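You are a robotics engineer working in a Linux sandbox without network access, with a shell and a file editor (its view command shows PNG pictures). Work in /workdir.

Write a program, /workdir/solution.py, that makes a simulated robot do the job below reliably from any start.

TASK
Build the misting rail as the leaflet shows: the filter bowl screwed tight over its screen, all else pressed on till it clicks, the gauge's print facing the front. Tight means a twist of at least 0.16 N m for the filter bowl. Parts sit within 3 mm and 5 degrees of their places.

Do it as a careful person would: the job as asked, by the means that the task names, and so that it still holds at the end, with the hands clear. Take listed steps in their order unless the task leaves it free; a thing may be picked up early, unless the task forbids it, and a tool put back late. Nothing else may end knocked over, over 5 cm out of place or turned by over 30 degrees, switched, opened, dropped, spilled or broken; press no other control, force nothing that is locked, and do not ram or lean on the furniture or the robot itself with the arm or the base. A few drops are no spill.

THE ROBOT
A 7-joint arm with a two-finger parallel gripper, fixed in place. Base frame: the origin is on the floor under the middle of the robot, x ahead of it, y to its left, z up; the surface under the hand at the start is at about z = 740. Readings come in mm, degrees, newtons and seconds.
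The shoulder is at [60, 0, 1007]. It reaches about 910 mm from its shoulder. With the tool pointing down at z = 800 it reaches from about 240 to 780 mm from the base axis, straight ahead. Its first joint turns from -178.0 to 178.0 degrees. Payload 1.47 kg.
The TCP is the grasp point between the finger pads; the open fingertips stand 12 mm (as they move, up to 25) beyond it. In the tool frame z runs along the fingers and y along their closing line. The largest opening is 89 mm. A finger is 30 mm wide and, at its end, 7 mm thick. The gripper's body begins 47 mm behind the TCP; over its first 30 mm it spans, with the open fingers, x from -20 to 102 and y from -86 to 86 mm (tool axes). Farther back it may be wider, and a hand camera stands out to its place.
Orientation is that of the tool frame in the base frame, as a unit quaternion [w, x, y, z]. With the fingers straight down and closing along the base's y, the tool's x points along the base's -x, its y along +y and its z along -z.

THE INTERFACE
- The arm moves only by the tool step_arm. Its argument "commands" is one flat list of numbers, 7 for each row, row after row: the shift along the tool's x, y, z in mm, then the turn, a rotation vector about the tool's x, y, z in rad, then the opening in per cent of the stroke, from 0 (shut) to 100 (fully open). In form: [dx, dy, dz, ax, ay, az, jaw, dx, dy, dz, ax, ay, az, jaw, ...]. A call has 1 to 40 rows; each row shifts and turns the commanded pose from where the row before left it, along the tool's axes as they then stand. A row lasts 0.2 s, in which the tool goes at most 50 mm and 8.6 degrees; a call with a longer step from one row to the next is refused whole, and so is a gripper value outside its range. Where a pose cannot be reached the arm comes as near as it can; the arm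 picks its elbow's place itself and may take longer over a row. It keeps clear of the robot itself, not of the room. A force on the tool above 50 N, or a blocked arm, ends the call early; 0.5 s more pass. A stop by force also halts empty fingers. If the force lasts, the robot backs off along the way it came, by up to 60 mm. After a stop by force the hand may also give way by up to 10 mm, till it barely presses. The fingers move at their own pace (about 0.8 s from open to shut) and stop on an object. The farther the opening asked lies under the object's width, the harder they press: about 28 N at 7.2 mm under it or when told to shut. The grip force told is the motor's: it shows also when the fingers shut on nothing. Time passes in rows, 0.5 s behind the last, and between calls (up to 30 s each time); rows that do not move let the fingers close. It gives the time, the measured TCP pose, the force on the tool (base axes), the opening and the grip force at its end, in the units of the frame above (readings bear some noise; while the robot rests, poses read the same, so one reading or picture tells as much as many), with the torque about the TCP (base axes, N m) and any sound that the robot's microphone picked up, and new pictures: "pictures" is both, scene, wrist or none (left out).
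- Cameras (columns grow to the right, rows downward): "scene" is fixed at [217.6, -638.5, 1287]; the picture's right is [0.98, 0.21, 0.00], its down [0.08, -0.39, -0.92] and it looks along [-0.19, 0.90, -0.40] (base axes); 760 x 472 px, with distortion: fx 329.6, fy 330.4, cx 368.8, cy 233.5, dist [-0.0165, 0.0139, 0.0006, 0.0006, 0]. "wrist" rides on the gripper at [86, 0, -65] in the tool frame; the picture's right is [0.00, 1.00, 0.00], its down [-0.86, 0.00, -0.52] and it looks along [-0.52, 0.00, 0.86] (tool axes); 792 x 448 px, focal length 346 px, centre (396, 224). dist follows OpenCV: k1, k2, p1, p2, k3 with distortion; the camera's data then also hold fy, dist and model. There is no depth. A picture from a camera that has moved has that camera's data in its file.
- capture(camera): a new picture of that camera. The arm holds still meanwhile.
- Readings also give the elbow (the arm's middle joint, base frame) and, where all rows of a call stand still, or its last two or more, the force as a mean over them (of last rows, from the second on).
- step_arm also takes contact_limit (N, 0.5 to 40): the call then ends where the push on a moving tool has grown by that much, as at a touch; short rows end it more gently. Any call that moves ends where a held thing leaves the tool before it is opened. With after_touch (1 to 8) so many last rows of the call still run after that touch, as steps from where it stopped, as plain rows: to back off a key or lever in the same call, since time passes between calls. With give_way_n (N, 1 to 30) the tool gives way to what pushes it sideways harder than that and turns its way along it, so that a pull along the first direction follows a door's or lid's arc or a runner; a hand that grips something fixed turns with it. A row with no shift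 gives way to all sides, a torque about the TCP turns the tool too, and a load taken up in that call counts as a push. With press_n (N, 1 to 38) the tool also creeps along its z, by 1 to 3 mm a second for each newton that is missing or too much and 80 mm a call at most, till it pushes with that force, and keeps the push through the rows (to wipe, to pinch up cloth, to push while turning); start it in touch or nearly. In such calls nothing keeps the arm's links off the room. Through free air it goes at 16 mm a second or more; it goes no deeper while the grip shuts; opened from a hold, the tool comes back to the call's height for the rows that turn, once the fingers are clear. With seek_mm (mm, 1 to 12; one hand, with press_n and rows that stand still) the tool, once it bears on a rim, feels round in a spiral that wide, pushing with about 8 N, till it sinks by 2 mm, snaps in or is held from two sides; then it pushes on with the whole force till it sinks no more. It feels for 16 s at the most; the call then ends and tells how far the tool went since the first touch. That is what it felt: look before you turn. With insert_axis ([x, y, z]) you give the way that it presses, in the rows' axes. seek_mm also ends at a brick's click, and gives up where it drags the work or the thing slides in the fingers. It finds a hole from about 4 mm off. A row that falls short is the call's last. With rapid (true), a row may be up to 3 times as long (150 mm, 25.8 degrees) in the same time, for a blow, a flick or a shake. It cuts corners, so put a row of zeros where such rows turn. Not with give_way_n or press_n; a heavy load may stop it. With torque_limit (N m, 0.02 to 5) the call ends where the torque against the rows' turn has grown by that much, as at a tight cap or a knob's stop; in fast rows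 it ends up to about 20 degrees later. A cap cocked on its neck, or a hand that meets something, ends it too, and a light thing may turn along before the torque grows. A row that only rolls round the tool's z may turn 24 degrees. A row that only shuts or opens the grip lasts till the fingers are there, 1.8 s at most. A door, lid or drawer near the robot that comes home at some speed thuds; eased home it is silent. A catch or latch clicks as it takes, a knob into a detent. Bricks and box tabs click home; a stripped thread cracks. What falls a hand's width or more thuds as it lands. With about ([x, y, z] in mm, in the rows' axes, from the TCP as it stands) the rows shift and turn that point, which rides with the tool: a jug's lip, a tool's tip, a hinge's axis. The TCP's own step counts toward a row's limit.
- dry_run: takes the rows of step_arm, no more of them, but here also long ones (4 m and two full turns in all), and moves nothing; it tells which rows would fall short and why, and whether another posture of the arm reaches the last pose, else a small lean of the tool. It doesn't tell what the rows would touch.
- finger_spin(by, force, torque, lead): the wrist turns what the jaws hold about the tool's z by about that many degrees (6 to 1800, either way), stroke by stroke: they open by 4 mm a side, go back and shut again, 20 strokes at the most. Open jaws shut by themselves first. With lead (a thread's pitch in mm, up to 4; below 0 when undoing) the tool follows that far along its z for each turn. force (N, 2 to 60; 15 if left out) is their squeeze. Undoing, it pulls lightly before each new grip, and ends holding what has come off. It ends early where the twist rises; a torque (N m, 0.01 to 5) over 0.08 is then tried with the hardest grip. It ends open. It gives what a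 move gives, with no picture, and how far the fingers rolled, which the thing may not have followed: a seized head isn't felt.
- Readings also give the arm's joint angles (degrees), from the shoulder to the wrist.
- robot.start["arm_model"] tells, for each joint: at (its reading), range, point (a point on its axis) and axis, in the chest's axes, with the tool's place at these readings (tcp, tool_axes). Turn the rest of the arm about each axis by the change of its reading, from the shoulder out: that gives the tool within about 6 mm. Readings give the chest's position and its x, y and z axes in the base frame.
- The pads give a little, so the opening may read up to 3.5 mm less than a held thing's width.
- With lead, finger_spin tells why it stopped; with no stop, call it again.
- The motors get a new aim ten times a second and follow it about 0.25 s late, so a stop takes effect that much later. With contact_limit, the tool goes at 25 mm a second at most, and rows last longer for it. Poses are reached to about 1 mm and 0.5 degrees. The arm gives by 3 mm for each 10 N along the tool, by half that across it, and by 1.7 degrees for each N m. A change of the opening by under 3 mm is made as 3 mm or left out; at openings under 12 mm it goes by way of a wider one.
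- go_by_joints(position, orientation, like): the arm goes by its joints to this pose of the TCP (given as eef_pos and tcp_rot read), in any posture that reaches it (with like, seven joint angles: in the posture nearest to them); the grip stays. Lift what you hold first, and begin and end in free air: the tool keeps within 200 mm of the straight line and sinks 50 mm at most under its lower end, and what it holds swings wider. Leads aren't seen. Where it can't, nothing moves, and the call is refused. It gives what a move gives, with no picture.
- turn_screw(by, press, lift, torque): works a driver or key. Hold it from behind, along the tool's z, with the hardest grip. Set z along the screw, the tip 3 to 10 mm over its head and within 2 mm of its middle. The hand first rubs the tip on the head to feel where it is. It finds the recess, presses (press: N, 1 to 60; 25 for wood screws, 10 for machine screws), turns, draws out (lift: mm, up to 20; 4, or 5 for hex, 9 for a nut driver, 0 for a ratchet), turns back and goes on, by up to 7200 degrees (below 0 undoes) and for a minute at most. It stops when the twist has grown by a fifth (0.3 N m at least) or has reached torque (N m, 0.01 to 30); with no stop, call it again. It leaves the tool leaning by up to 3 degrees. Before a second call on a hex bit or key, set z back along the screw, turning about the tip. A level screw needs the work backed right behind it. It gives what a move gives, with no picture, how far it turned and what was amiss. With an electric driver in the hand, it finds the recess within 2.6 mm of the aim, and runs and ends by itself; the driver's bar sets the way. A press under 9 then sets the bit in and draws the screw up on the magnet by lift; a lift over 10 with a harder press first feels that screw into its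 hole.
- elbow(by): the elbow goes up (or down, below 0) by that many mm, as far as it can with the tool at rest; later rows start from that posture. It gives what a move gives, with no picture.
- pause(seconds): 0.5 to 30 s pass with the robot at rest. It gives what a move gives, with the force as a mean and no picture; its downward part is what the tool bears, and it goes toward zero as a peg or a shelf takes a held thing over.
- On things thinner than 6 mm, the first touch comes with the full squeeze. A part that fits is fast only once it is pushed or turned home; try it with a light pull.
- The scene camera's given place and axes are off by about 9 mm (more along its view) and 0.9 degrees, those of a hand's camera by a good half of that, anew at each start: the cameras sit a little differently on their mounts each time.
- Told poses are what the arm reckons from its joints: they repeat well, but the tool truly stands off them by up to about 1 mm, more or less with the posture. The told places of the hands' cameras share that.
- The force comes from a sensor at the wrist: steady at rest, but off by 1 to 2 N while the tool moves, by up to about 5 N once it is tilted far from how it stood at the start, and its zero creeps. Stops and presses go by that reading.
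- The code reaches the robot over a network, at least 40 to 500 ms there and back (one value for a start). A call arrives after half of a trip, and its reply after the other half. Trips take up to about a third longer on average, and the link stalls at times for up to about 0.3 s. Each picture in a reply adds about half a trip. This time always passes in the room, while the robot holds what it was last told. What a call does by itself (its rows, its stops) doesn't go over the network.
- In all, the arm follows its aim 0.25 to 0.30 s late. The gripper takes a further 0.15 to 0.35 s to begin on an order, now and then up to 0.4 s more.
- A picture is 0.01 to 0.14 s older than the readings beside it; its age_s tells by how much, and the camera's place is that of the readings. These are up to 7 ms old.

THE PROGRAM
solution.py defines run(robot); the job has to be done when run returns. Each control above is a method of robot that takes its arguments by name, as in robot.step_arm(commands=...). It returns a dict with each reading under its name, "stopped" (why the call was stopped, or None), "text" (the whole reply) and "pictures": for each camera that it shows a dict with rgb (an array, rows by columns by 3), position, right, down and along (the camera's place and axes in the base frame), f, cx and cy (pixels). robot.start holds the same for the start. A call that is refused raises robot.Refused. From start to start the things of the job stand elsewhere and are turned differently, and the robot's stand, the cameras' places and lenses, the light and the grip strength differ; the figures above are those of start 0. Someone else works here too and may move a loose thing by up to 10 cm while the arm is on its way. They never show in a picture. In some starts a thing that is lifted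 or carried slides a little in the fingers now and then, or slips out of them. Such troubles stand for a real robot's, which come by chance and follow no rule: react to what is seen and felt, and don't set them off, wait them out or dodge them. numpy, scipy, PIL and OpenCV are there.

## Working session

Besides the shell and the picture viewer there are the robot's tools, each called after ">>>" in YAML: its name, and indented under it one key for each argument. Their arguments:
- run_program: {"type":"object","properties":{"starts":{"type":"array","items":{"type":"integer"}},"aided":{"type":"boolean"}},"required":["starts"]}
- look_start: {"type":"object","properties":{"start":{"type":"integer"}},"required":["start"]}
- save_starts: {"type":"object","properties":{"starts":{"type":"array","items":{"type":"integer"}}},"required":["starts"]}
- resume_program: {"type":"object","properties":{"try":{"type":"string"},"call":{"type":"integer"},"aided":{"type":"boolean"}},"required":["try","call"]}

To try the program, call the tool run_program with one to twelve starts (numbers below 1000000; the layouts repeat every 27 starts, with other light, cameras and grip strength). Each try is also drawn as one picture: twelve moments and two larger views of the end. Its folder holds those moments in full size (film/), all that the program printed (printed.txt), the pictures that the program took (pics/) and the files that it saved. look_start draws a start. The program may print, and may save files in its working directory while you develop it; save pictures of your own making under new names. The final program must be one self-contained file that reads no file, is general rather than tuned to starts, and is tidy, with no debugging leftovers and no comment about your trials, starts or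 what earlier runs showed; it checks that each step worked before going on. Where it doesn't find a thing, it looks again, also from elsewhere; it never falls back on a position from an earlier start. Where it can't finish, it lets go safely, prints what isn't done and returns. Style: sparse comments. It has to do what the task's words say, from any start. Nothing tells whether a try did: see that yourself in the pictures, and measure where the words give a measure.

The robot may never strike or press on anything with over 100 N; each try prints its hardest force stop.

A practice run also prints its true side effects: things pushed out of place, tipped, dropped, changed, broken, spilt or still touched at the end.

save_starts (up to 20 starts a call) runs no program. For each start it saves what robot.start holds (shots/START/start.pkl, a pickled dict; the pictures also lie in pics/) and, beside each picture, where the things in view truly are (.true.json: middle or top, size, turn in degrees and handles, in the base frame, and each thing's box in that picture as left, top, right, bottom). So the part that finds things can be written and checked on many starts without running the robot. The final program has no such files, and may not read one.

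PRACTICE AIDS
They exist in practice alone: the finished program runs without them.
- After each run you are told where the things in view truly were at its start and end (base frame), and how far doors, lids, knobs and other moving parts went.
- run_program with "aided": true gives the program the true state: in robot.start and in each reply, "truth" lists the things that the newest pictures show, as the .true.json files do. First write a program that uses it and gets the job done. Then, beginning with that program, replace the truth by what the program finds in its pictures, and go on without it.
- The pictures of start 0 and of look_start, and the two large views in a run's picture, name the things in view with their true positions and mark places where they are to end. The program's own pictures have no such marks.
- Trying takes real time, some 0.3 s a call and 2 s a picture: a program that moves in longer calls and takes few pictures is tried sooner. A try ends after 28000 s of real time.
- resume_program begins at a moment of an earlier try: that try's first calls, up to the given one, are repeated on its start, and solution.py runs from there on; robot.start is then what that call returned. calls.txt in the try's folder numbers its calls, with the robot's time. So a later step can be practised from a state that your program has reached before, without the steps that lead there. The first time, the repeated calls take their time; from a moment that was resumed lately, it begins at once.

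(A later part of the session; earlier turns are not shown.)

View /workdir/pics/m.png

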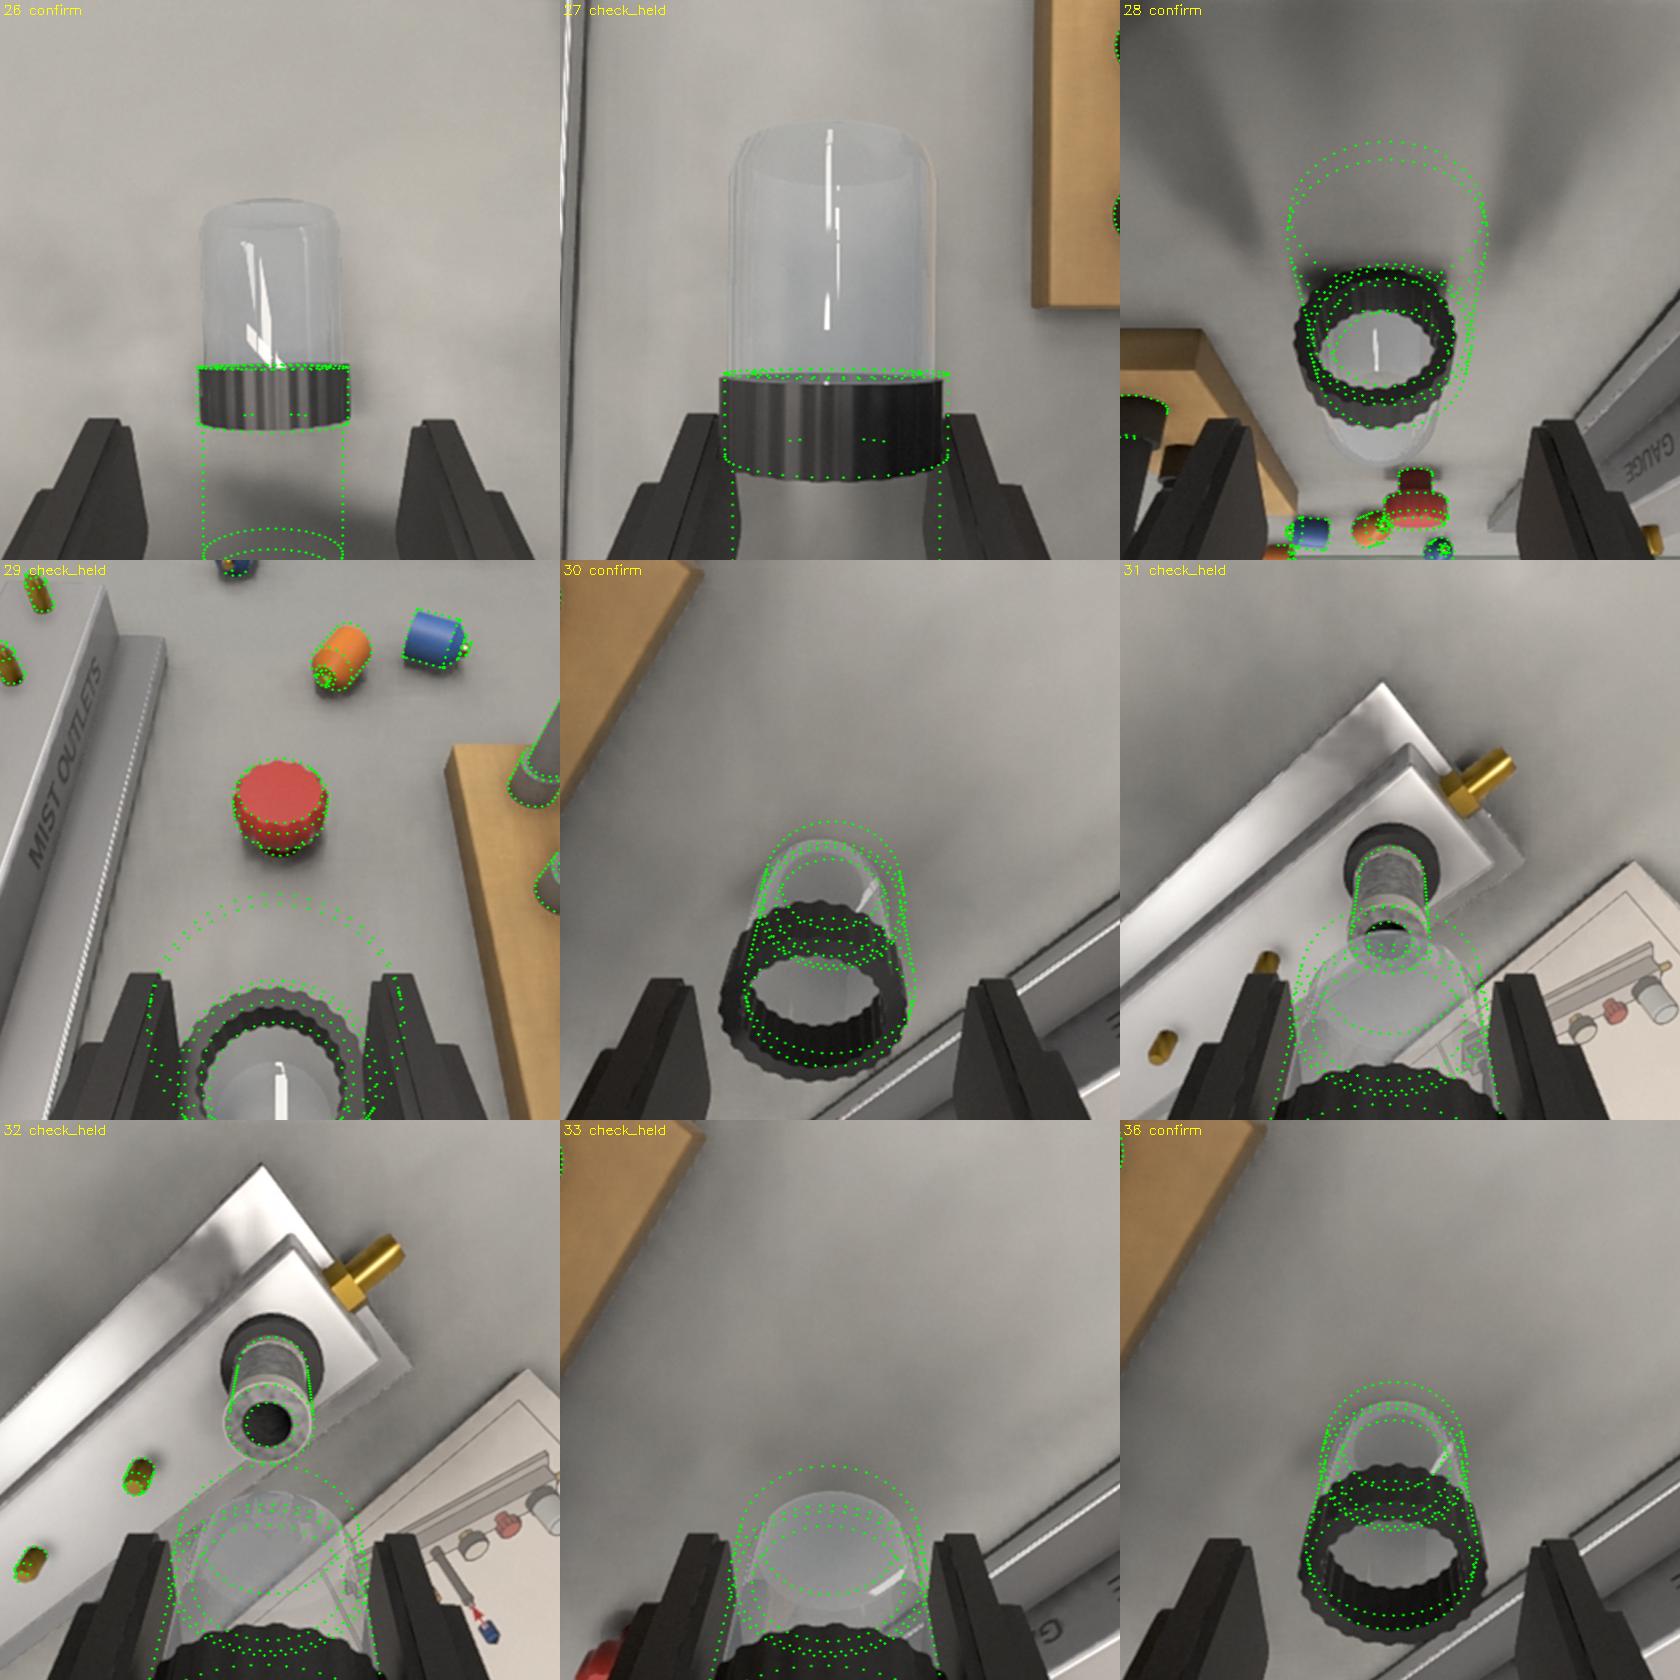

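```bash
cd /workdir && cat src/1_shapes.py src/2_vision.py
```

```text
"""Builds the misting rail. Lengths are in mm, angles in degrees, forces in N."""
import contextlib
import copy
import functools
import itertools

import cv2
import numpy as np
from scipy import ndimage
from scipy.optimize import least_squares
from scipy.spatial import ConvexHull
from scipy.spatial.transform import Rotation

BENCH = 740.0
RAIL_TOP = 776.0
PEG_FOOT = 755.0
UP = np.array([0.0, 0.0, 1.0])

# Along the manifold: the filter head, then the six spigots.
STATIONS = (-135.1, -80.0, -25.0, 25.0, 67.0, 109.0, 151.0)


class Trouble(Exception):
    """A step did not work out; place is where a part that went missing was last."""

    def __init__(self, message, place=None):
        super().__init__(message)
        self.place = place


def norm(v):
    return np.linalg.norm(v, axis=-1)


def unit(v):
    return v / np.maximum(norm(v), 1e-9)[..., None]


def heading(angle):
    a = np.radians(angle)
    return np.stack([np.cos(a), np.sin(a), 0.0 * a], -1)


def bearing(v):
    return np.degrees(np.arctan2(v[..., 1], v[..., 0]))


def wrap(angle):
    return (angle + 180.0) % 360.0 - 180.0


def turn(vector):
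    return Rotation.from_rotvec(vector, degrees=True).as_matrix()


def turn_between(a, b):
    """The rotation vector from frame a to frame b, in a's axes."""
    return Rotation.from_matrix(a.T @ b).as_rotvec(degrees=True)


def frame(axis):
    """A frame with the given z axis; its x is as near to level as can be."""
    x = np.cross(UP, axis) if abs(axis[2]) < 0.99 else np.cross([0.0, 1.0, 0.0], axis)
    return np.column_stack([unit(x), np.cross(axis, unit(x)), axis])


class Shape:
    """A solid of revolution: rows of radius, height and the colour up to the next row."""

    def __init__(self, rows, bulk, grip=None, clear_from=np.inf, bore=0.0, open_ended=False):
        self.profile = np.array([row[:2] for row in rows], float)
        self.colours = [row[2] for row in rows[:-1]]
        self.bulk = bulk
        self.grip = grip
        self.clear_from = clear_from
        self.bore = bore
        self.radius, self.length = self.profile.max(0)
        self.rims = [row for row in self.profile[int(open_ended):] if row[0] > 0]
        self.rims += [(bore, clear_from)] if bore else []

    def seen(self, points, eye):
        """Which points the solid itself does not hide from the eye."""
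        steps = np.geomspace(0.5, 1.5 * max(self.length, 2 * self.radius), 18)
        ray = points[:, None] + unit(eye - points)[:, None] * steps[:, None]
        heights = self.profile[:, 1] + 1e-6 * np.arange(len(self.profile))
        wall = np.interp(ray[..., 2], heights, self.profile[:, 0], 0, 0)
        out = norm(ray[..., :2])
        return ~((out < wall - 0.12) & (out >= self.bore) & (ray[..., 2] < self.clear_from)).any(1)

    def outline(self, eye, spacing):
        """Points and tangents of the rims and silhouettes that show from the eye."""
        points, tangents = [], []
        for r, z in self.rims:
            angles = np.linspace(0, 360, int(6.3 * r / spacing) + 4, endpoint=False)
            points.append(r * heading(angles) + z * UP)
            tangents.append(heading(angles + 90))
        for (r0, z0), (r1, z1) in zip(self.profile, self.profile[1:]):
            if z1 - z0 < 2:
                continue
            graze = (r0 + (r1 - r0) / (z1 - z0) * (eye[2] - z0)) / max(norm(eye[:2]), 1e-6)
            if abs(graze) >= 1:
                continue
            share = np.linspace(0.08, 0.92, int((z1 - z0) / spacing) + 2)[:, None]
            for side in (-1, 1):
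                out = heading(bearing(eye) + side * np.degrees(np.arccos(graze)))
                edge = out * (r1 - r0) + (z1 - z0) * UP
                points.append(out * r0 + z0 * UP + share * edge)
                tangents.append(np.tile(unit(edge), (len(share), 1)))
        points, tangents = np.vstack(points), np.vstack(tangents)
        shown = self.seen(points, eye)
        return points[shown], tangents[shown]

    def patches(self, eye):
        """For each colour, surface points that face the eye and the area that each shows."""
        found = {}
        out = heading(np.arange(0.0, 360.0, 30.0))
        for (r0, z0), (r1, z1), colour in zip(self.profile, self.profile[1:], self.colours):
            if colour is None:
                continue
            for share in (0.3, 0.7):
                r = r0 + share * (r1 - r0)
                points = r * out + (z0 + share * (z1 - z0)) * UP
                area = r * ((out * (z1 - z0) - (r1 - r0) * UP) * unit(eye - points)).sum(1)
                found.setdefault(colour, []).append(np.column_stack([points, area]))
        for colour, rows in found.items():
            rows = np.vstack(rows)
            rows = rows[rows[:, 3] > 0]
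            rows = rows[self.seen(rows[:, :3], eye)]
            if len(rows):
                yield colour, rows[:, :3], rows[:, 3]


def riser_shape(length, colour):
    rows = [(0, 0, 'dark'), (4.3, 0, colour), (8.45, 0, colour), (8.45, 13, None), (6.4, 13, colour),
            (6.4, length - 6.3, None), (7.9, length - 6.3, colour), (7.9, length, colour),
            (3.85, length, colour), (3.85, length + 9, None), (2.6, length + 12, None), (0, length + 12)]
    return Shape(rows, [(8.5, 0, length), (4, length, length + 12)], grip=(15.8, length - 6.3, length))


def riser_tip_shape(colour):
    rows = [(6.4, 0, colour), (6.4, 10, None), (7.9, 10, colour), (7.9, 16.3, colour), (3.85, 16.3, colour),
            (3.85, 25.3, None), (2.6, 28.3, None), (0, 28.3)]
    return Shape(rows, [(8, 0, 28.3)], open_ended=True)


def nozzle_shape(colour):
    rows = [(0, 0, None), (4.3, 0, colour), (10, 0, colour), (10, 19, colour), (4.8, 24, None),
            (2.7, 24, None), (2.7, 27, None), (0, 27)]
    return Shape(rows, [(10, 0, 21), (5, 21, 27)], grip=(20, 0, 19))


# bulk: cylinders (radius, from, to) that enclose it; grip: the width and the stretch to hold.
SHAPES = {
    'filter screen': Shape(
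        [(0, 0, 'dark'), (5.5, 0, 'light'), (9.6, 0, 'grey'), (9.6, 34, 'light'), (5.5, 34, 'dark'), (0, 34)],
        [(9.6, 0, 34)], grip=(19.2, 0, 34)),
    'filter bowl': Shape(
        [(0, 0, None), (14.8, 0, 'dark'), (19.3, 0, 'dark'), (19.3, 14, None), (18, 14, 'glass'),
         (18, 48, None), (16.5, 53.5, 'glass'), (0, 54)],
        [(19.3, 0, 54)], grip=(38, 0, 49), clear_from=14, bore=14.8),
    'valve wheel': Shape(
        [(0, 0, 'dark'), (4.3, 0, 'red'), (8.8, 0, 'red'), (8.8, 14.5, 'red'), (16.3, 14.5, 'red'),
         (16.3, 23, 'red'), (14.2, 26, 'red'), (0, 26)],
        [(9, 0, 14.5), (16.5, 14.5, 26)], grip=(32.5, 14.5, 23.5)),
    'pressure gauge': Shape(
        [(0, 0, 'dark'), (4.3, 0, 'brass'), (10.2, 0, 'brass'), (10.2, 13.6, 'dark'), (20, 13.6, 'dark'),
         (20, 28.7, None), (17.9, 30, 'light'), (0, 30)],
        [(11, 0, 13.6), (20, 13.6, 30)], grip=(40, 13.6, 28.7)),
    'short riser': riser_shape(55, 'grey'),
    'long riser': riser_shape(95, 'dark'),
    'short riser tip': riser_tip_shape('grey'),
    'long riser tip': riser_tip_shape('dark'),
    'orange nozzle': nozzle_shape('orange'),
    'blue nozzle': nozzle_shape('blue'),
    'filter head': Shape(
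        [(14.2, 0, 'dark'), (14.2, 7.8, 'dark'), (4.85, 7.8, 'dark'), (4.85, 17.7, None), (3, 21, None), (0, 21)],
        [(14.2, 0, 8), (5, 8, 21)]),
    'spigot': Shape(
        [(3.85, 0, 'brass'), (3.85, 9, 'brass'), (2.57, 12, 'brass'), (0, 12)], [(4, 0, 12)]),
}


class Part:
    """A round part; foot is the middle of its lower end and rot's z its axis."""

    def __init__(self, kind, foot, rot):
        self.kind, self.foot, self.rot = kind, np.array(foot, float), rot
        self.shape = SHAPES[kind]

    @property
    def axis(self):
        return self.rot[:, 2]

    @property
    def middle(self):
        return self.foot + self.axis * self.shape.length / 2

    @property
    def lowest(self):
        return self.foot[2] + (self.shape.profile @ [-norm(self.axis[:2]), self.axis[2]]).min()

    def carried(self, pos, rot):
        """This part, given in the frame (pos, rot), in that frame's parent."""
        return Part(self.kind, pos + rot @ self.foot, rot @ self.rot)

    def within(self, pos, rot):
        return Part(self.kind, (self.foot - pos) @ rot, rot.T @ self.rot)

    def nudged(self, shift, spin=(0.0, 0.0, 0.0)):
        rot = turn(spin) @ self.rot
        return Part(self.kind, self.middle + shift - rot[:, 2] * self.shape.length / 2, rot)

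    def distance(self, points):
        offset = points - self.foot
        z = offset @ self.axis
        out = np.sqrt(np.maximum((offset * offset).sum(-1) - z * z, 0))
        return np.min([np.maximum(out - r, np.maximum(low - z, z - high))
                       for r, low, high in self.shape.bulk], 0)


class Block:
    """A box, given by two corners in the frame (origin, rot)."""

    def __init__(self, origin, rot, low, high):
        self.origin, self.rot = origin, rot
        self.low, self.high = np.array(low, float), np.array(high, float)

    def distance(self, points):
        local = (points - self.origin) @ self.rot
        beyond = np.maximum(self.low - local, local - self.high)
        return norm(np.maximum(beyond, 0)) + np.minimum(beyond.max(-1), 0)

    def corners(self):
        return self.origin + np.array(list(itertools.product(*zip(self.low, self.high)))) @ self.rot.T


def column(foot, half_width, height):
    return Block(foot, np.eye(3), (-half_width, -half_width, 0), (half_width, half_width, height))


class Rail:
    """The manifold; its front is at -y when the filter head is at -x."""

    def __init__(self, x, y, yaw):
        self.pose = np.array([x, y, yaw])
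        self.origin, self.rot = np.array([x, y, RAIL_TOP]), turn(yaw * UP)
        self.stations = [Part('spigot' if i else 'filter head', self.origin + s * self.rot[:, 0], self.rot)
                         for i, s in enumerate(STATIONS)]
        self.plate = Block(self.origin, self.rot, (-167, -40, -36), (177, 40, -30))
        self.body = Block(self.origin, self.rot, (-159, -21, -36), (169, 21, 0))
        self.inlet = Block(self.origin, self.rot, (-183, -9, -26), (-160, 9, -6))
        self.solids = [self.plate, self.body, self.inlet] + self.stations


class Strip:
    """The wooden strip on whose pegs the risers come."""

    def __init__(self, centre, yaw):
        origin, rot = np.array([*centre, BENCH]), turn(yaw * UP)
        self.board = Block(origin, rot, (-93, -28, 0), (93, 28, PEG_FOOT - BENCH))
        self.pegs = [origin + along * rot[:, 0] for along in (-66, -22, 22, 66)]
        self.solids = [self.board] + [Block(peg, rot, (-4, -4, 0), (4, 4, 26)) for peg in self.pegs]


def resting(kind, spot, axis, floor=BENCH):
    """The part at rest with its middle over the spot."""
    part = Part(kind, spot - axis * SHAPES[kind].length / 2, frame(axis))
    return part.nudged((floor - part.lowest) * UP)


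def part_spheres(part):
    spheres = []
    for r, low, high in part.shape.bulk:
        inset = min(0.6 * r, (high - low) / 2)
        for z in np.linspace(low + inset, high - inset, int((high - low) / 12) + 2):
            spheres.append((*(part.foot + z * part.axis), np.hypot(r, inset)))
    return np.array(spheres)


def placed(spheres, pos, rot):
    return pos[:, None] + spheres[:, :3] @ rot.transpose(0, 2, 1)


def clearance(centres, radii, solids, cap=40.0):
    """The least gap from each set of spheres to the solids."""
    least = np.full(len(centres), cap)
    if len(centres):
        middle = centres.mean(0)
        spread = norm(centres - middle).max(0) + radii
        for solid in solids:
            near = solid.distance(middle) < spread + cap
            if near.any():
                least = np.minimum(least, (solid.distance(centres[:, near]) - radii[near]).min(1))
    return least


def gap_to(part, solids):
    spheres = part_spheres(part)
    return clearance(spheres[None, :, :3], spheres[:, 3], solids)[0]


# Colours as log brightness, log red/green and log blue/green against the bench: mean, spread.
COLOURS = {
    'red': ((-0.65, 0.88, -0.04), (1.05, 0.42, 0.2)),
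    'orange': ((-0.4, 0.6, -0.66), (0.85, 0.2, 0.3)),
    'blue': ((-0.5, -0.41, 0.52), (0.85, 0.26, 0.24)),
    'brass': ((-0.3, 0.17, -0.55), (1.2, 0.22, 0.42)),
    'nozzle tip': ((-0.9, 0.22, -0.8), (1.2, 0.17, 0.45)),
    'wood': ((-0.15, 0.28, -0.45), (0.6, 0.13, 0.2)),
    'dark': ((-1.05, 0.0, 0.0), (0.55, 0.25, 0.25)),
    'light': ((0.3, 0.0, 0.0), (0.33, 0.15, 0.15)),
    'grey': ((-0.55, 0.0, 0.0), (0.4, 0.17, 0.17)),
    'glass': ((-0.15, -0.02, 0.04), (0.45, 0.12, 0.12)),
}


def fingertip(opening):
    """How far the fingertips stand beyond the TCP."""
    return np.sqrt(54.7 ** 2 - (opening / 2 - 9.4) ** 2) - 30.04


def quaternion_frame(q):
    return Rotation.from_quat(np.roll(q, -1)).as_matrix()


class Camera:
    """What is learnt of the wrist camera: its mounting error and how the bench looks in it."""

    def __init__(self):
        self.mount = np.zeros(6)
        self.bench = np.full(3, 128.0)

    def balance(self, views):
        pixels = np.vstack([v.rgb[:290:4, ::4].reshape(-1, 3) for v in views]) + 8.0
        logs = np.log(pixels)
        centre = np.median(logs, 0)
        for _ in range(8):
            off = logs - centre
            near = (np.abs(off.mean(1)) < 0.3) & (np.ptp(off, axis=1) < 0.08)
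            centre = np.median(logs[near], 0) if near.any() else centre
        self.bench = np.exp(centre)


class View:
    """One picture of the wrist camera."""

    def __init__(self, reply, camera):
        picture = reply['pictures']['wrist']
        self.camera, self.rgb = camera, picture['rgb']
        self.told_pos = np.array(picture['position'], float)
        u, _, vt = np.linalg.svd(np.column_stack([picture['right'], picture['down'], picture['along']]))
        self.told_rot = u @ vt
        self.focal, self.centre = picture['f'], np.array([picture['cx'], picture['cy']]) - 0.5
        self.tool_pos, self.tool_rot = np.array(reply['eef_pos'], float), quaternion_frame(reply['tcp_rot'])
        self.opening = reply['gripper_width']
        self.size = np.array(self.rgb.shape[1::-1])
        self.maps = {}

    def from_tool(self):
        """The same picture, with all places told in the tool frame."""
        view = copy.copy(self)
        view.told_pos, view.told_rot = (self.told_pos - self.tool_pos) @ self.tool_rot, self.tool_rot.T @ self.told_rot
        view.tool_pos, view.tool_rot = np.zeros(3), np.eye(3)
        return view

    def pose(self, mount=None):
        mount = self.camera.mount if mount is None else mount
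        return self.told_pos + self.told_rot @ mount[:3], self.told_rot @ turn(mount[3:])

    def project(self, points, mount=None):
        pos, rot = self.pose(mount)
        local = (points - pos) @ rot
        return self.focal * local[..., :2] / np.maximum(local[..., 2:], 1.0) + self.centre

    def rays(self, pixels):
        flat = (pixels - self.centre) / self.focal
        return np.concatenate([flat, np.ones_like(flat[..., :1])], -1) @ self.pose()[1].T

    def scale(self, point):
        """Pixels for each mm at the point."""
        pos, rot = self.pose()
        return self.focal / max((point - pos) @ rot[:, 2], 1.0)

    def shows(self, points, margin=6):
        """Which points are in the picture and not behind a finger."""
        pixels = self.project(points)
        shown = ((pixels > margin) & (pixels < self.size - margin)).all(-1)
        eye = (self.pose()[0] - self.tool_pos) @ self.tool_rot
        local = (points - self.tool_pos) @ self.tool_rot
        tip = fingertip(self.opening)
        for x in (17, 8, 0, -8, -17):
            share = (eye[0] - x) / np.maximum(eye[0] - local[..., 0], 1e-3)
            y, z = np.abs(eye[1] + share * (local[..., 1] - eye[1])), eye[2] + share * (local[..., 2] - eye[2])
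            beside = y - self.opening / 2
            shown &= ~((share < 1) & (z < tip + 3) & (beside > -1.5) & (beside < 11 + 0.45 * (tip - z))
                       & (np.abs(local[..., 1]) > self.opening / 2 + 2.5))
        return shown

    def map(self, name):
        if name not in self.maps:
            self.maps[name] = self.make_map(name).astype(np.float16)
        return self.maps[name]

    def make_map(self, name):
        rgb, bench = self.rgb.astype(np.float32), np.float32(self.camera.bench)
        if name == 'smooth':
            return cv2.GaussianBlur(np.sqrt((rgb + 4) / bench) * 190, (0, 0), 0.7)
        if name == 'tone':
            ratio = (cv2.GaussianBlur(rgb, (0, 0), 0.6) + 8) / bench
            red, green, blue = np.log(ratio).transpose(2, 0, 1)
            return np.dstack([np.log(ratio.mean(2)), red - green, blue - green])
        if name == 'edge':
            # Edge strength from 0 to 1, as a vector at twice the edge normal's angle.
            dx, dy = (cv2.Sobel(np.float32(self.map('smooth')), -1, *d) / 8 for d in ((1, 0), (0, 1)))
            double = np.dstack([(dx * dx - dy * dy).sum(2), 2 * (dx * dy).sum(2)])
            power = norm(double)[..., None]
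            return double / (power + 1e-6) * np.sqrt(power) / (np.sqrt(power) + 7)
        if name == 'thing':
            return cv2.morphologyEx(np.uint8(self.map('odd') > 0.3), cv2.MORPH_CLOSE, np.ones((9, 9)))
        tone = np.float32(self.map('tone'))
        if name == 'plain':
            return norm(tone / np.float32([0.45, 0.1, 0.1])) < 1
        if name == 'speck':
            yellow = cv2.GaussianBlur(tone[..., 1] - tone[..., 2], (0, 0), 1)
            speck = cv2.morphologyEx(yellow, cv2.MORPH_TOPHAT, np.ones((15, 15)))
            return cv2.dilate(np.clip(speck * 5 - 0.2, 0, 1), np.ones((7, 7)))
        # The rest go by the tone against that of the wider surroundings.
        small = np.uint8(np.clip(cv2.resize(tone, None, fx=0.25, fy=0.25) * 70 + 160, 0, 255))
        contrast = tone - (np.float32(cv2.resize(cv2.medianBlur(small, 31), tuple(self.size))) - 159.5) / 70
        if name == 'tinted':
            return norm(contrast[..., 1:]) > 0.2
        return np.clip(norm(contrast / np.float32([0.6, 0.4, 0.4])) * 1.2 - 0.2, 0, 1)

    def pick(self, image, pixels):
        at = np.clip(np.rint(pixels), 0, self.size - 1).astype(int)
        return np.float32(image[at[..., 1], at[..., 0]])

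    def sample(self, name, pixels):
        """A map's values at the pixels, or how like a colour they are."""
        if name not in COLOURS:
            return self.pick(self.map(name), pixels)
        mean, spread = np.float32(COLOURS[name])
        off = (self.sample('tone', pixels) - mean) / spread
        if name in ('dark', 'light'):
            off[..., 0] *= off[..., 0] * mean[0] < 0
        return 1 / (1 + (off * off).sum(-1) ** 2 / 2)

    def interpolate(self, name, grid):
        """A map's values at a grid of places between the pixels."""
        left, top = np.clip(grid.min((0, 1)) - 3, 0, self.size - 2).astype(int)
        right, bottom = np.clip(grid.max((0, 1)) + 4, 2, self.size).astype(int)
        patch, at = np.float32(self.map(name)[top:bottom, left:right]), np.float32(grid - [left, top])
        return cv2.remap(patch, at[..., 0], at[..., 1], cv2.INTER_CUBIC, borderMode=cv2.BORDER_REPLICATE)

    def normals(self, points, tangents):
        pixels = self.project(points)
        along = unit(self.project(points + 0.1 * tangents) - pixels)
        return pixels, along[:, ::-1] * [-1, 1]

    def edge_offsets(self, pixels, normals, reach):
        """How far along each normal the likeliest edge lies, and its strength."""
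        steps = np.arange(-reach - 1, reach + 1.01, 0.25)
        lines = self.interpolate('smooth', pixels[:, None] + normals[:, None] * steps[:, None])
        slope, steps = norm(lines[:, 4:] - lines[:, :-4]), steps[2:-2]
        peak = (slope[:, 1:-1] >= slope[:, :-2]) & (slope[:, 1:-1] > slope[:, 2:])
        merit = np.minimum(slope[:, 1:-1], 25) * peak * np.exp(-(steps[1:-1] / reach) ** 2)
        best, rows = merit.argmax(1) + 1, np.arange(len(pixels))
        a, b, c = (slope[rows, best + k] for k in (-1, 0, 1))
        offsets = steps[best] + 0.125 * np.clip((a - c) / np.minimum(a - 2 * b + c, -1e-6), -1, 1)
        return offsets, b * (merit.max(1) > 0)


def unhidden(view, points, screens):
    shown = view.shows(points)
    if screens and len(points):
        eye = view.pose()[0]
        steps = np.arange(4.0, min(norm(eye - points[0]), 220), 6)
        ray = points[:, None] + unit(eye - points)[:, None] * steps[:, None]
        for solid in screens:
            shown &= (solid.distance(ray) > 0.5).all(1)
    return shown


def outline(view, part, screens=(), pixels_apart=3.0):
    """The part's edges that the view shows, in the part's frame, and their share of all."""
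    eye = (view.pose()[0] - part.foot) @ part.rot
    spacing = max(pixels_apart / view.scale(part.middle), part.shape.radius / 8)
    points, tangents = part.shape.outline(eye, spacing)
    shown = unhidden(view, part.foot + points @ part.rot.T, screens)
    return points[shown], tangents[shown], shown.mean()


def match(view, part, reach, screens=()):
    """How well the part fits the picture (0 to 1) at the best shift within reach, and that shift."""
    points, tangents, share = outline(view, part, screens)
    if share < 0.45 or len(points) < 8:
        return None, np.zeros(2)
    pixels, normals = view.normals(part.foot + points @ part.rot.T, tangents @ part.rot.T)
    double = np.column_stack([normals[:, 0] ** 2 - normals[:, 1] ** 2, 2 * normals[:, 0] * normals[:, 1]])
    patches = []
    for colour, spots, area in part.shape.patches((view.pose()[0] - part.foot) @ part.rot):
        spots = part.foot + spots @ part.rot.T
        shown = unhidden(view, spots, screens)
        if shown.any():
            weight = area[shown] / np.sqrt(area[shown].sum())
            patches.append((colour, view.project(spots[shown]), weight))
    total = sum(weight.sum() for _, _, weight in patches) + 1e-6

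    # Every side of the part has to find its edges.
    sides = np.maximum((pixels - pixels.mean(0)) @ heading(np.arange(0.0, 360.0, 60.0))[:, :2].T, 0) + 1e-3
    sides /= sides.sum(0)

    # A nozzle's ends look much alike but for its brass tip.
    tip = part.foot + (part.shape.length - 1) * part.axis
    pointed = 'nozzle' in part.kind and part.axis @ unit(view.pose()[0] - tip) > -0.3

    def merit(shifts):
        edges = (view.sample('edge', pixels + shifts[:, None]) * double).sum(2)
        edges = 0.7 * edges.mean(1) + 0.3 * (edges @ sides).min(1)
        colours = sum(view.sample(c, at + shifts[:, None]) @ weight for c, at, weight in patches) / total
        brass = 0.8 + 0.4 * view.sample('nozzle tip', view.project(tip) + shifts) if pointed else 1
        return np.sqrt(np.maximum(edges, 1e-3) * np.maximum(colours, 1e-3)) * brass

    best, reach = np.zeros(2), reach * view.scale(part.middle)
    step = max(1.0, reach / 7)
    while True:
        line = np.arange(-round(reach / step), round(reach / step) + 1) * step
        shifts = best + np.stack(np.meshgrid(line, line), -1).reshape(-1, 2)
        merits = merit(shifts)
        best = shifts[merits.argmax()]
        if step <= 1:
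            return float(merits.max()), best
        reach, step = step, max(1.0, step / 3)


def slid(view, part, shift, ways=np.eye(3)[:2]):
    """The part moved by a shift in the picture; it goes along two ways, by default on its level."""
    slope = view.project(part.middle + ways) - view.project(part.middle)
    damping = (0.12 * view.scale(part.middle)) ** 2 * np.eye(2)
    return part.nudged(np.linalg.solve(slope @ slope.T + damping, slope @ shift) @ ways)


def fit(views, model, spread, reaches, screens=()):
    """Fits the edges of model(x) = (parts, camera mount) to the views; x is about 0 +- spread."""
    spread = np.array(spread, float)
    x = np.zeros(len(spread))
    for reach in reaches:
        parts, mount = model(x)
        varied = [model(x + step) for step in 0.01 * np.eye(len(x))]
        slopes, offsets, weights = [], [], []
        for view, (i, part) in itertools.product(views, enumerate(parts)):
            points, tangents, _ = outline(view, part, screens, 2.0)
            if len(points) < 5:
                continue
            world = part.foot + points @ part.rot.T
            normals = view.normals(world, tangents @ part.rot.T)[1]
            pixels = view.project(world, mount)
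            offset, strength = view.edge_offsets(pixels, normals, reach)
            moved = [view.project(p[i].foot + points @ p[i].rot.T, m) for p, m in varied]
            slopes.append(((np.array(moved) - pixels) * normals).sum(2).T / 0.01)
            offsets.append(offset)
            weights.append(np.clip((strength - 3) / 12, 0, 1))
        if not slopes:
            break
        slopes, offsets, weights = np.vstack(slopes), np.concatenate(offsets), np.concatenate(weights)
        prior, step = 4 / spread ** 2, np.zeros(len(x))
        for _ in range(5):
            robust = weights / (1 + ((offsets - slopes @ step) * 3 / reach) ** 2)
            step = np.linalg.solve(slopes.T @ (slopes * robust[:, None]) + np.diag(prior),
                                   slopes.T @ (robust * offsets) - prior * x)
        x += step
    return x


def settle(views, part, reaches, screens=()):
    """Refines the place and heading of a part that is at rest."""
    def model(x):
        return [part.nudged([x[0], x[1], 0.0], x[2] * UP)], None
    spin = 15 if abs(part.axis[2]) < 0.9 else 1e-3
    return model(fit(views, model, (6, 6, spin), reaches, screens))[0][0]
```

```bash
cd /workdir && cat src/3_finding.py
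```

```text
# How steeply a part's axis rises when it has tipped over onto two of its rims.
TIPPED = {'valve wheel': 27.0, 'pressure gauge': 36.0, 'orange nozzle': -44.0, 'blue nozzle': -44.0}


class Ground:
    """Views merged into maps of a level plane."""

    CELL, REACH = 3.0, 960.0

    def __init__(self, views, height, screens=()):
        line = np.arange(-self.REACH, self.REACH, self.CELL)
        self.points = np.stack([*np.meshgrid(line, line, indexing='ij'), np.full((len(line),) * 2, height)], -1)
        flat = self.points.reshape(-1, 3)
        inside = np.flatnonzero((norm(flat[:, :2]) < self.REACH) & (norm(flat[:, :2]) > 240))
        self.lookups, count = [], np.zeros(len(flat))
        for view in views:
            pixels = view.project(flat[inside])
            near = ((pixels > 0) & (pixels < view.size)).all(1) & (norm(flat[inside] - view.pose()[0]) < 800)
            cells, pixels = inside[near], pixels[near]
            shown = view.shows(flat[cells]) & (view.pick(silhouette(view, screens), pixels) == 0)
            self.lookups.append((view, np.int32(cells[shown]), np.int16(np.rint(pixels[shown]))))
            count[cells[shown]] += 1
        self.count = count.reshape(self.points.shape[:2])

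    def merged(self, name):
        total = np.zeros(self.count.size, np.float32)
        for view, cells, pixels in self.lookups:
            total[cells] += view.sample(name, pixels)
        return total.reshape(self.count.shape) / np.maximum(self.count, 1)

    def blobs(self, level, size, least, most):
        """The middles of the strongest blobs of about that size."""
        spread = size / self.CELL / 3
        response = cv2.GaussianBlur(level, (0, 0), spread) - cv2.GaussianBlur(level, (0, 0), 2.5 * spread)
        peaks = (response == ndimage.maximum_filter(response, 5)) & (response > least)
        return self.points[peaks][np.argsort(-response[peaks])[:most]]


def silhouette(view, blocks):
    mask = np.zeros(view.size[::-1], np.uint8)
    pos, rot = view.pose()
    for block in blocks:
        corners = block.corners()
        points = np.vstack([np.linspace(a, b, 6) for a, b in itertools.combinations(corners, 2)])
        points = points[(points - pos) @ rot[:, 2] > 30]
        if len(points) > 2:
            cv2.fillConvexPoly(mask, cv2.convexHull(np.int32(view.project(points))), 1)
    return mask


def agreement(views, leaflet):
    """How well the views agree on what is printed on the leaflet's face (0 to 1)."""
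    across, up = np.meshgrid(np.arange(-200.0, 200.0, 4.0), np.arange(10.0, 290.0, 4.0))
    points = leaflet.origin + np.stack([across, 0 * up, up], -1) @ leaflet.rot.T
    prints = []
    for view in views:
        grey = view.sample('smooth', view.project(points)).mean(2)
        detail = np.tanh((cv2.GaussianBlur(grey, (0, 0), 1.5) - cv2.GaussianBlur(grey, (0, 0), 5)) / 4)
        prints.append((detail * view.shows(points)).ravel())
    prints, pairs = np.array(prints), np.triu_indices(len(views), 1)
    product, power = prints @ prints.T, (prints * prints) @ (prints != 0).T
    return product[pairs].sum() / (np.sqrt(power * power.T)[pairs].sum() + 1e-6)


def find_leaflets(views):
    """The standing leaflets, from printed features that two views share."""
    sift, features, points = cv2.SIFT_create(contrastThreshold=0.02), [], [np.zeros((0, 3))]
    for view in views:
        keys, codes = sift.detectAndCompute(np.uint8(np.clip(view.map('smooth').mean(2), 0, 255)), None)
        if len(keys) > 2:
            features.append((view.pose()[0], unit(view.rays(np.array([k.pt for k in keys]))), codes))
    for (a, rays_a, codes_a), (b, rays_b, codes_b) in itertools.combinations(features, 2):
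        if not 60 < norm(a - b) < 330:
            continue
        pairs = np.array([(m.queryIdx, m.trainIdx) for m, n in cv2.BFMatcher().knnMatch(codes_a, codes_b, k=2)
                          if m.distance < 0.75 * n.distance], int).reshape(-1, 2)
        ray_a, ray_b = rays_a[pairs[:, 0]], rays_b[pairs[:, 1]]
        across = np.cross(ray_a, ray_b)
        square = (across * across).sum(1) + 1e-9
        on_a = a + ray_a * ((np.cross(b - a, ray_b) * across).sum(1) / square)[:, None]
        on_b = b + ray_b * ((np.cross(b - a, ray_a) * across).sum(1) / square)[:, None]
        points.append((on_a + on_b)[(norm(on_a - on_b) < 8) & (square > 0.02)] / 2)
    points = np.vstack(points)
    points = points[(points[:, 2] > BENCH + 10) & (points[:, 2] < BENCH + 280) & (norm(points[:, :2]) < 1250)]
    points = np.unique(np.round(points / 8), axis=0) * 8

    leaflets, xs, ys = [], np.arange(-1300, 1300, 20), np.arange(200, 1300, 4)
    while len(points) > 25 and len(leaflets) < 3:
        best = (0,)
        for yaw in range(0, 360, 2):
            rot = turn(yaw * UP) @ turn([-27.0, 0.0, 0.0])
            local = (points - BENCH * UP) @ rot
            votes = np.histogram2d(local[:, 0], local[:, 1], (xs, ys))[0]
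            votes = cv2.boxFilter(votes, -1, (5, 21), normalize=False, borderType=cv2.BORDER_CONSTANT)
            i, j = np.unravel_index(votes.argmax(), votes.shape)
            if votes[i, j] > best[0]:
                on = (abs(local[:, 0] - xs[i] - 10) < 215) & (abs(local[:, 1] - ys[j] - 2) < 12)
                best = votes[i, j], rot, local, on
        if best[0] < 25:
            break
        _, rot, local, on = best
        slope = np.polyfit(local[on, 0], local[on, 1], 1)[0]
        rot = turn(np.degrees(slope) / rot[2, 2] * UP) @ rot
        local = (points - BENCH * UP) @ rot
        left, right = np.percentile(local[on, 0], (0.5, 99.5))
        half = 210 + max(420 - (right - left), 0) / 2
        face = np.median(local[on, 1])
        origin = BENCH * UP + rot @ [(left + right) / 2, face, -face * rot[2, 1] / rot[2, 2]]
        leaflet = Block(origin, rot, (-half, -3, 0), (half, 12, 300))
        stand = Block(origin, turn(bearing(rot[:, 0]) * UP), (-half, 50, 0), (half, 195, 100))
        large = np.ptp(points[on, 2]) > 70 and right - left > 150
        if large and agreement(views, leaflet) > (0.55 if leaflets else 0.3):
            leaflets.append((leaflet, stand))
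        points = points[leaflet.distance(points) > 40]
    return [block for pair in leaflets for block in pair]


def find_rail(views, leaflets):
    """The manifold, roughly: a dark head with a row of brass specks."""
    ground = Ground(views, RAIL_TOP + 7, leaflets)
    heads = ground.blobs(ground.merged('odd') * ground.merged('dark'), 26, 0.02, 80)
    yaws, along = np.arange(0.0, 360.0, 1.5), np.array(STATIONS[1:]) - STATIONS[0]
    spots = heads[:, None, None] + heading(yaws)[:, None] * np.r_[along, along - 21][:, None]
    # Till the camera's mounting is known, each picture may be off by some pixels.
    shifts = [(np.zeros(2), 1.0)] + [(4 * way[:2], 0.85) for way in heading(np.arange(0.0, 360.0, 60.0))]
    total, count = np.zeros((len(heads), len(yaws), 6)), 0.5
    for view in views:
        shown, pixels = view.shows(spots), view.project(spots)
        specks = np.array([weight * shown * view.sample('speck', pixels + shift) for shift, weight in shifts])
        rows = specks[..., :6] - specks[..., 6:]
        total += np.take_along_axis(rows, rows.sum(-1, keepdims=True).argmax(0)[None], 0)[0]
        count += shown[..., :6]
    merit = np.sqrt((total / count).clip(0)).mean(-1) ** 2
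    if merit.max(initial=0) < 0.2:
        return None
    head, yaw = np.unravel_index(merit.argmax(), merit.shape)
    return Rail(*(heads[head] - STATIONS[0] * heading(yaws[yaw]))[:2], yaws[yaw])


def align_rail(views, rail, marks, reach, calibrate=False):
    """Refines the manifold's pose from the parts that stand on it, and the camera's mounting if asked."""
    camera, marks = views[0].camera, [mark.within(rail.origin, rail.rot) for mark in marks]
    spread = np.array([8, 8, 3] + ([6, 6, 6, 0.8, 0.8, 0.8] if calibrate else []))
    pose, mount, before, x = rail.pose, camera.mount, camera.mount, np.zeros(len(spread))

    def model(x):
        origin, rot = np.array([*(pose[:2] + x[:2]), RAIL_TOP]), turn((pose[2] + x[2]) * UP)
        return [mark.carried(origin, rot) for mark in marks], mount + (x[3:] if calibrate else 0)

    def errors(x):
        parts, eye = model(x)
        return np.concatenate([merit * (view.project(parts[i].middle, eye) - pixel)
                               for view, i, pixel, merit in sights] + [0.3 * x / spread])

    for search in (reach, 4):
        sights = []
        for view, (i, part) in itertools.product(views, enumerate(model(0 * x)[0])):
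            merit, shift = match(view, part, search)
            if merit and merit > 0.3:
                sights.append((view, i, view.project(part.middle) + shift, merit))
        if len(sights) < len(spread) or len({sight[1] for sight in sights}) < 3:
            camera.mount = before
            return None
        x = least_squares(errors, 0 * x, loss='soft_l1', f_scale=3.0).x
        x = least_squares(errors, x, loss='cauchy', f_scale=0.7).x
        pose, mount = pose + x[:3], model(x)[1]
        camera.mount = mount
    x = fit(views, model, spread, (3, 2, 1.5))
    camera.mount = model(x)[1]
    return Rail(*(pose + x[:3]))


def nearest_views(views, part, screens):
    points = np.linspace(part.foot, part.foot + part.axis * part.shape.length, 4) + 4 * UP
    ranked = sorted(views, key=lambda view: norm(view.pose()[0] - part.middle))
    return list(itertools.islice((v for v in ranked if v.shows(points, 20).all()
                                  and unhidden(v, points, screens).mean() > 0.7), 4))


def rate(views, part, screens=(), slack=1.5):
    merits = [match(view, part, slack, screens)[0] for view in views]
    merits = [merit for merit in merits if merit is not None]
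    return np.mean(merits) if merits else 0.0


def rests(kind, spot, unusual):
    """The ways in which a part may rest on a spot; the kit comes in the usual ones."""
    upright, level = [UP], list(heading(np.arange(0.0, 360.0, 10 if 'riser' in kind else 20)))
    if unusual:
        overturned = [-UP] if SHAPES[kind].radius > 15 else []
        tipped = [turn(TIPPED[kind] * np.cross(axis, UP)) @ axis for axis in level if kind in TIPPED]
        axes = upright + level + overturned + tipped
    else:
        axes = level if 'nozzle' in kind else upright + level if 'bowl' in kind else [] if 'riser' in kind else upright
    return [resting(kind, spot, axis, spot[2]) for axis in axes]


def propped(views, part, seen_in):
    """The part lifted and tilted, as where it lies on something, while it looks the same in one of the views."""
    ray = unit(seen_in.pose()[0] - part.middle)
    across = unit(np.cross(part.axis, ray))
    guesses = [part.nudged(lift * ray / ray[2], tilt * across)
               for lift in (0, 6, 12, 20, 28, 36) for tilt in (-40, -24, -12, 0, 12, 24, 40)]
    start = max(guesses, key=lambda guess: rate(views, guess, slack=3))

    def model(x):
        return [start.nudged(x[:3], x[3:])], None
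    return model(fit(views, model, (5, 5, 5, 10, 10, 10), (5, 4, 3, 2)))[0][0]


def best_rest(views, poses, reach, screens, anyhow=False):
    """The pose that fits the views best once it is shifted and refined, and its merit."""
    tries = []
    for view, pose in itertools.product(views[:2], poses):
        merit, shift = match(view, pose, reach)
        if merit and merit > 0.22:
            tries.append((merit, slid(view, pose, shift), view))
    tries = sorted(tries, key=lambda t: -t[0])[:12]
    likeliest = sorted((part for _, part, _ in tries), key=lambda part: -rate(views, part, slack=2.5))[:3]
    likeliest += [part.nudged(0.0, 180 * UP) for part in likeliest[:1] if abs(part.axis[2]) < 0.1]
    found = [settle(views, part, (4, 3, 2)) for part in likeliest]
    rated = [(rate(views, part, screens), part) for part in found]
    if anyhow and len(views) > 1:
        for part in (propped(views, part, view) for merit, part, view in tries[:4] if merit > 0.36):
            if part.lowest > BENCH - 5:
                doubt = 0.05 if gap_to(part, screens) < 3 else 0.2
                rated.append((rate(views, part, screens) - doubt, part.nudged(max(BENCH - part.lowest, 0) * UP)))
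    return max(rated, key=lambda f: f[0], default=(0.0, None))


def find_strip(views, blocks):
    ground = Ground(views, PEG_FOOT, blocks)
    wood = cv2.morphologyEx(np.uint8(ground.merged('wood') > 0.3), cv2.MORPH_CLOSE, np.ones((7, 7)))
    labels, count = ndimage.label(cv2.morphologyEx(wood, cv2.MORPH_OPEN, np.ones((3, 3))))
    strips = []
    for label in range(1, count + 1):
        centre, (long, wide), yaw = cv2.minAreaRect(np.float32(ground.points[labels == label, :2]))
        if abs(max(long, wide) - 182) < 22 and abs(min(long, wide) - 52) < 16:
            strips.append(Strip(centre, yaw + 90 * (wide > long)))
    return min(strips, key=lambda strip: norm(strip.board.origin), default=None)


def lone_spots(views, blocks, unusual):
    """Where something small and without colour may lie."""
    ground, spots = Ground(views, BENCH + 12, blocks), []
    tinted, wood = (0 * ground.count, ground.merged('wood')) if unusual else (ground.merged('tinted'), 0)
    plain = np.maximum(ground.merged('plain'), wood)
    for spot in ground.blobs(ground.merged('odd') * (1 - wood) * (ground.count >= min(2, len(views))), 22, 0.06, 60):
        away = norm(ground.points - spot)
        around = (away > 30) & (away < 55) & (ground.count > 0)
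        if around.any() and plain[around].mean() > 0.5 and tinted[away < 10].mean() < 0.5:
            spots.append(spot)
    return spots


def find_parts(views, kinds, centre, radius, blocks, known, pegs, unusual=False, spots=None):
    """Candidates (merit, part) of these kinds that stand apart from what is known, on likely spots or given ones."""
    screens, whole = blocks + known, Ground(views, BENCH + 12)
    risers = [resting(kind, peg, UP, PEG_FOOT) for peg in pegs for kind in kinds if 'riser' in kind]
    found = [best_rest(nearest_views(views, riser, screens), [riser], 12, screens) for riser in risers]

    @functools.cache
    def likely(colour):
        blobs = whole.blobs(whole.merged(colour), 22, 0.06, 30) if colour else lone_spots(views, blocks, unusual)
        return [blob - 12 * UP for blob in blobs]

    for kind in kinds:
        colour = next((c for c in ('red', 'orange', 'blue') if c in SHAPES[kind].colours), None)
        for spot in spots or likely(colour):
            above = spot + (21 if unusual else 12) * UP
            if norm(spot - centre) > radius or any(solid.distance(above) < 4 for solid in screens):
                continue
            if poses := rests(kind, spot, unusual):
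                nearest = nearest_views(views, poses[0], screens)
                found.append(best_rest(nearest, poses, 6 + 0.35 * SHAPES[kind].length, screens, unusual))
    return [(merit, part) for merit, part in found
            if part and all(solid.distance(part.middle) > 2 for solid in screens)]


class Clutter:
    """Whatever else stands about: the space, up from the bench, that no view shows to be empty."""

    CELL, REACH, LEVELS = 8.0, 1000.0, 15

    def __init__(self, views, known):
        line = np.arange(-self.REACH, self.REACH, self.CELL)
        cells = np.stack([*np.meshgrid(line, line, indexing='ij'), np.full((len(line),) * 2, BENCH)], -1)
        standing = (norm(cells[..., :2]) > 400) & (norm(cells[..., :2]) < self.REACH - 50)
        filled = np.zeros((*standing.shape, self.LEVELS + 3), bool)
        for level in range(1, self.LEVELS):
            points = cells[standing] + level * self.CELL * UP
            odd, count = np.zeros(len(points)), np.zeros(len(points))
            for view in views:
                shown = np.flatnonzero(view.shows(points) & (norm(points - view.pose()[0]) < 800))
                odd[shown] += view.sample('thing', view.project(points[shown]))
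                count[shown] += 1
            solid = (odd >= 3) & (odd > 0.85 * count)
            solid[solid] = np.min([thing.distance(points[solid]) for thing in known], 0) > 16
            filled[standing, level:level + 3] |= solid[:, None]
            standing[standing.copy()] = solid
            standing = ndimage.binary_dilation(standing, np.ones((3, 3)))
        self.field = ndimage.distance_transform_edt(~filled) * self.CELL - self.CELL / 2

    def distance(self, points):
        at = (points - [-self.REACH, -self.REACH, BENCH]) / self.CELL
        inside = np.clip(at, 0, np.array(self.field.shape) - 1)
        field = ndimage.map_coordinates(self.field, inside.reshape(-1, 3).T, order=1)
        return np.hypot(field.reshape(points.shape[:-1]).clip(0), norm(at - inside) * self.CELL)


def read_dial(views, gauge, roughly_known=False):
    """The gauge turned so that its x runs along the print: roughly by the needle, finely by the scale's ticks."""
    angles = np.arange(0.0, 360.0, 0.5)
    needle, ticks = np.zeros(len(angles)), np.zeros(len(angles))
    for view in views:
        def ring(radii):
            points = gauge.foot + (radii[:, None, None] * heading(angles) + 30 * UP) @ gauge.rot.T
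            return view.interpolate('tone', view.project(points)).mean(0)
        needle += ring(np.arange(4.0, 11.5, 0.5))[:, 1]
        ticks -= ring(np.arange(13.8, 16.3, 0.4))[:, 0]
    needle = ndimage.gaussian_filter1d(needle - np.median(needle), 4, mode='wrap')
    ticks = ndimage.gaussian_filter1d(ticks, 2, mode='wrap') - ndimage.gaussian_filter1d(ticks, 16, mode='wrap')
    if needle.max() < 0.08 and not roughly_known:
        raise Trouble("the gauge's print cannot be made out")
    rough = angles[needle.argmax()] - 225 if needle.max() >= 0.08 else 0.0
    scale = sum(np.roll(ticks, round(-2 * tick)) for tick in np.arange(-45, 226, 22.5))
    near = np.abs(wrap(angles - rough)) < 11
    return Part(gauge.kind, gauge.foot, gauge.rot @ turn(angles[near][scale[near].argmax()] * UP))


def sight(view, part, reach, screens):
    """The part near its expected place in a close view, and how well it fits there."""
    spins = (0,) if abs(part.axis[2]) > 0.9 else (0, -12, 12, -25, 25, 180, 168, 192)
    return best_rest([view], [part.nudged(0.0, spin * UP) for spin in spins], reach, screens)


def sight_held(views, held):
    """The part in the fingers, given and told in the tool frame.

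    A picture tells little along the line of sight, so the part is only moved across it
    unless it has plainly slid or tipped.
    """
    views, closing = [view.from_tool() for view in views], np.array([0.0, 1.0, 0.0])
    ray = unit(held.middle - views[0].pose()[0])
    ways = np.array([closing, np.cross(closing, ray), ray])

    def refined(start, spread):
        def moved(x):
            return start.nudged(x[:3] @ ways, x[3] * closing)
        return moved(fit(views, lambda x: ([moved(x)], None), spread, (2.5, 2, 1.5)))

    def worth(guess):
        change = np.abs([*ways @ (guess.middle - held.middle), norm(turn_between(held.rot, guess.rot))])
        return rate(views, guess) - change @ [0.02, 0.005, 0.008, 0.25 / held.shape.length]

    def shifted(start, reach):
        return max((slid(view, start, match(view, start, reach)[1], ways[:2]) for view in views), key=worth)

    steady = refined(shifted(held, 2), (1, 1, 1e-3, 1e-3))
    slips = [shifted(held.nudged(depth * ray, tip * closing), 10)
             for depth in (-4, 0, 4, 8) for tip in (-36, -24, -12, 0, 12, 24, 36)]
    slipped = max((refined(guess, (1, 1, 1, 2)) for guess in sorted(slips, key=worth)[-3:]), key=worth)
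    best = slipped if worth(slipped) > worth(steady) + 0.05 else steady
    return best if rate(views, best) > 0.33 else held
```

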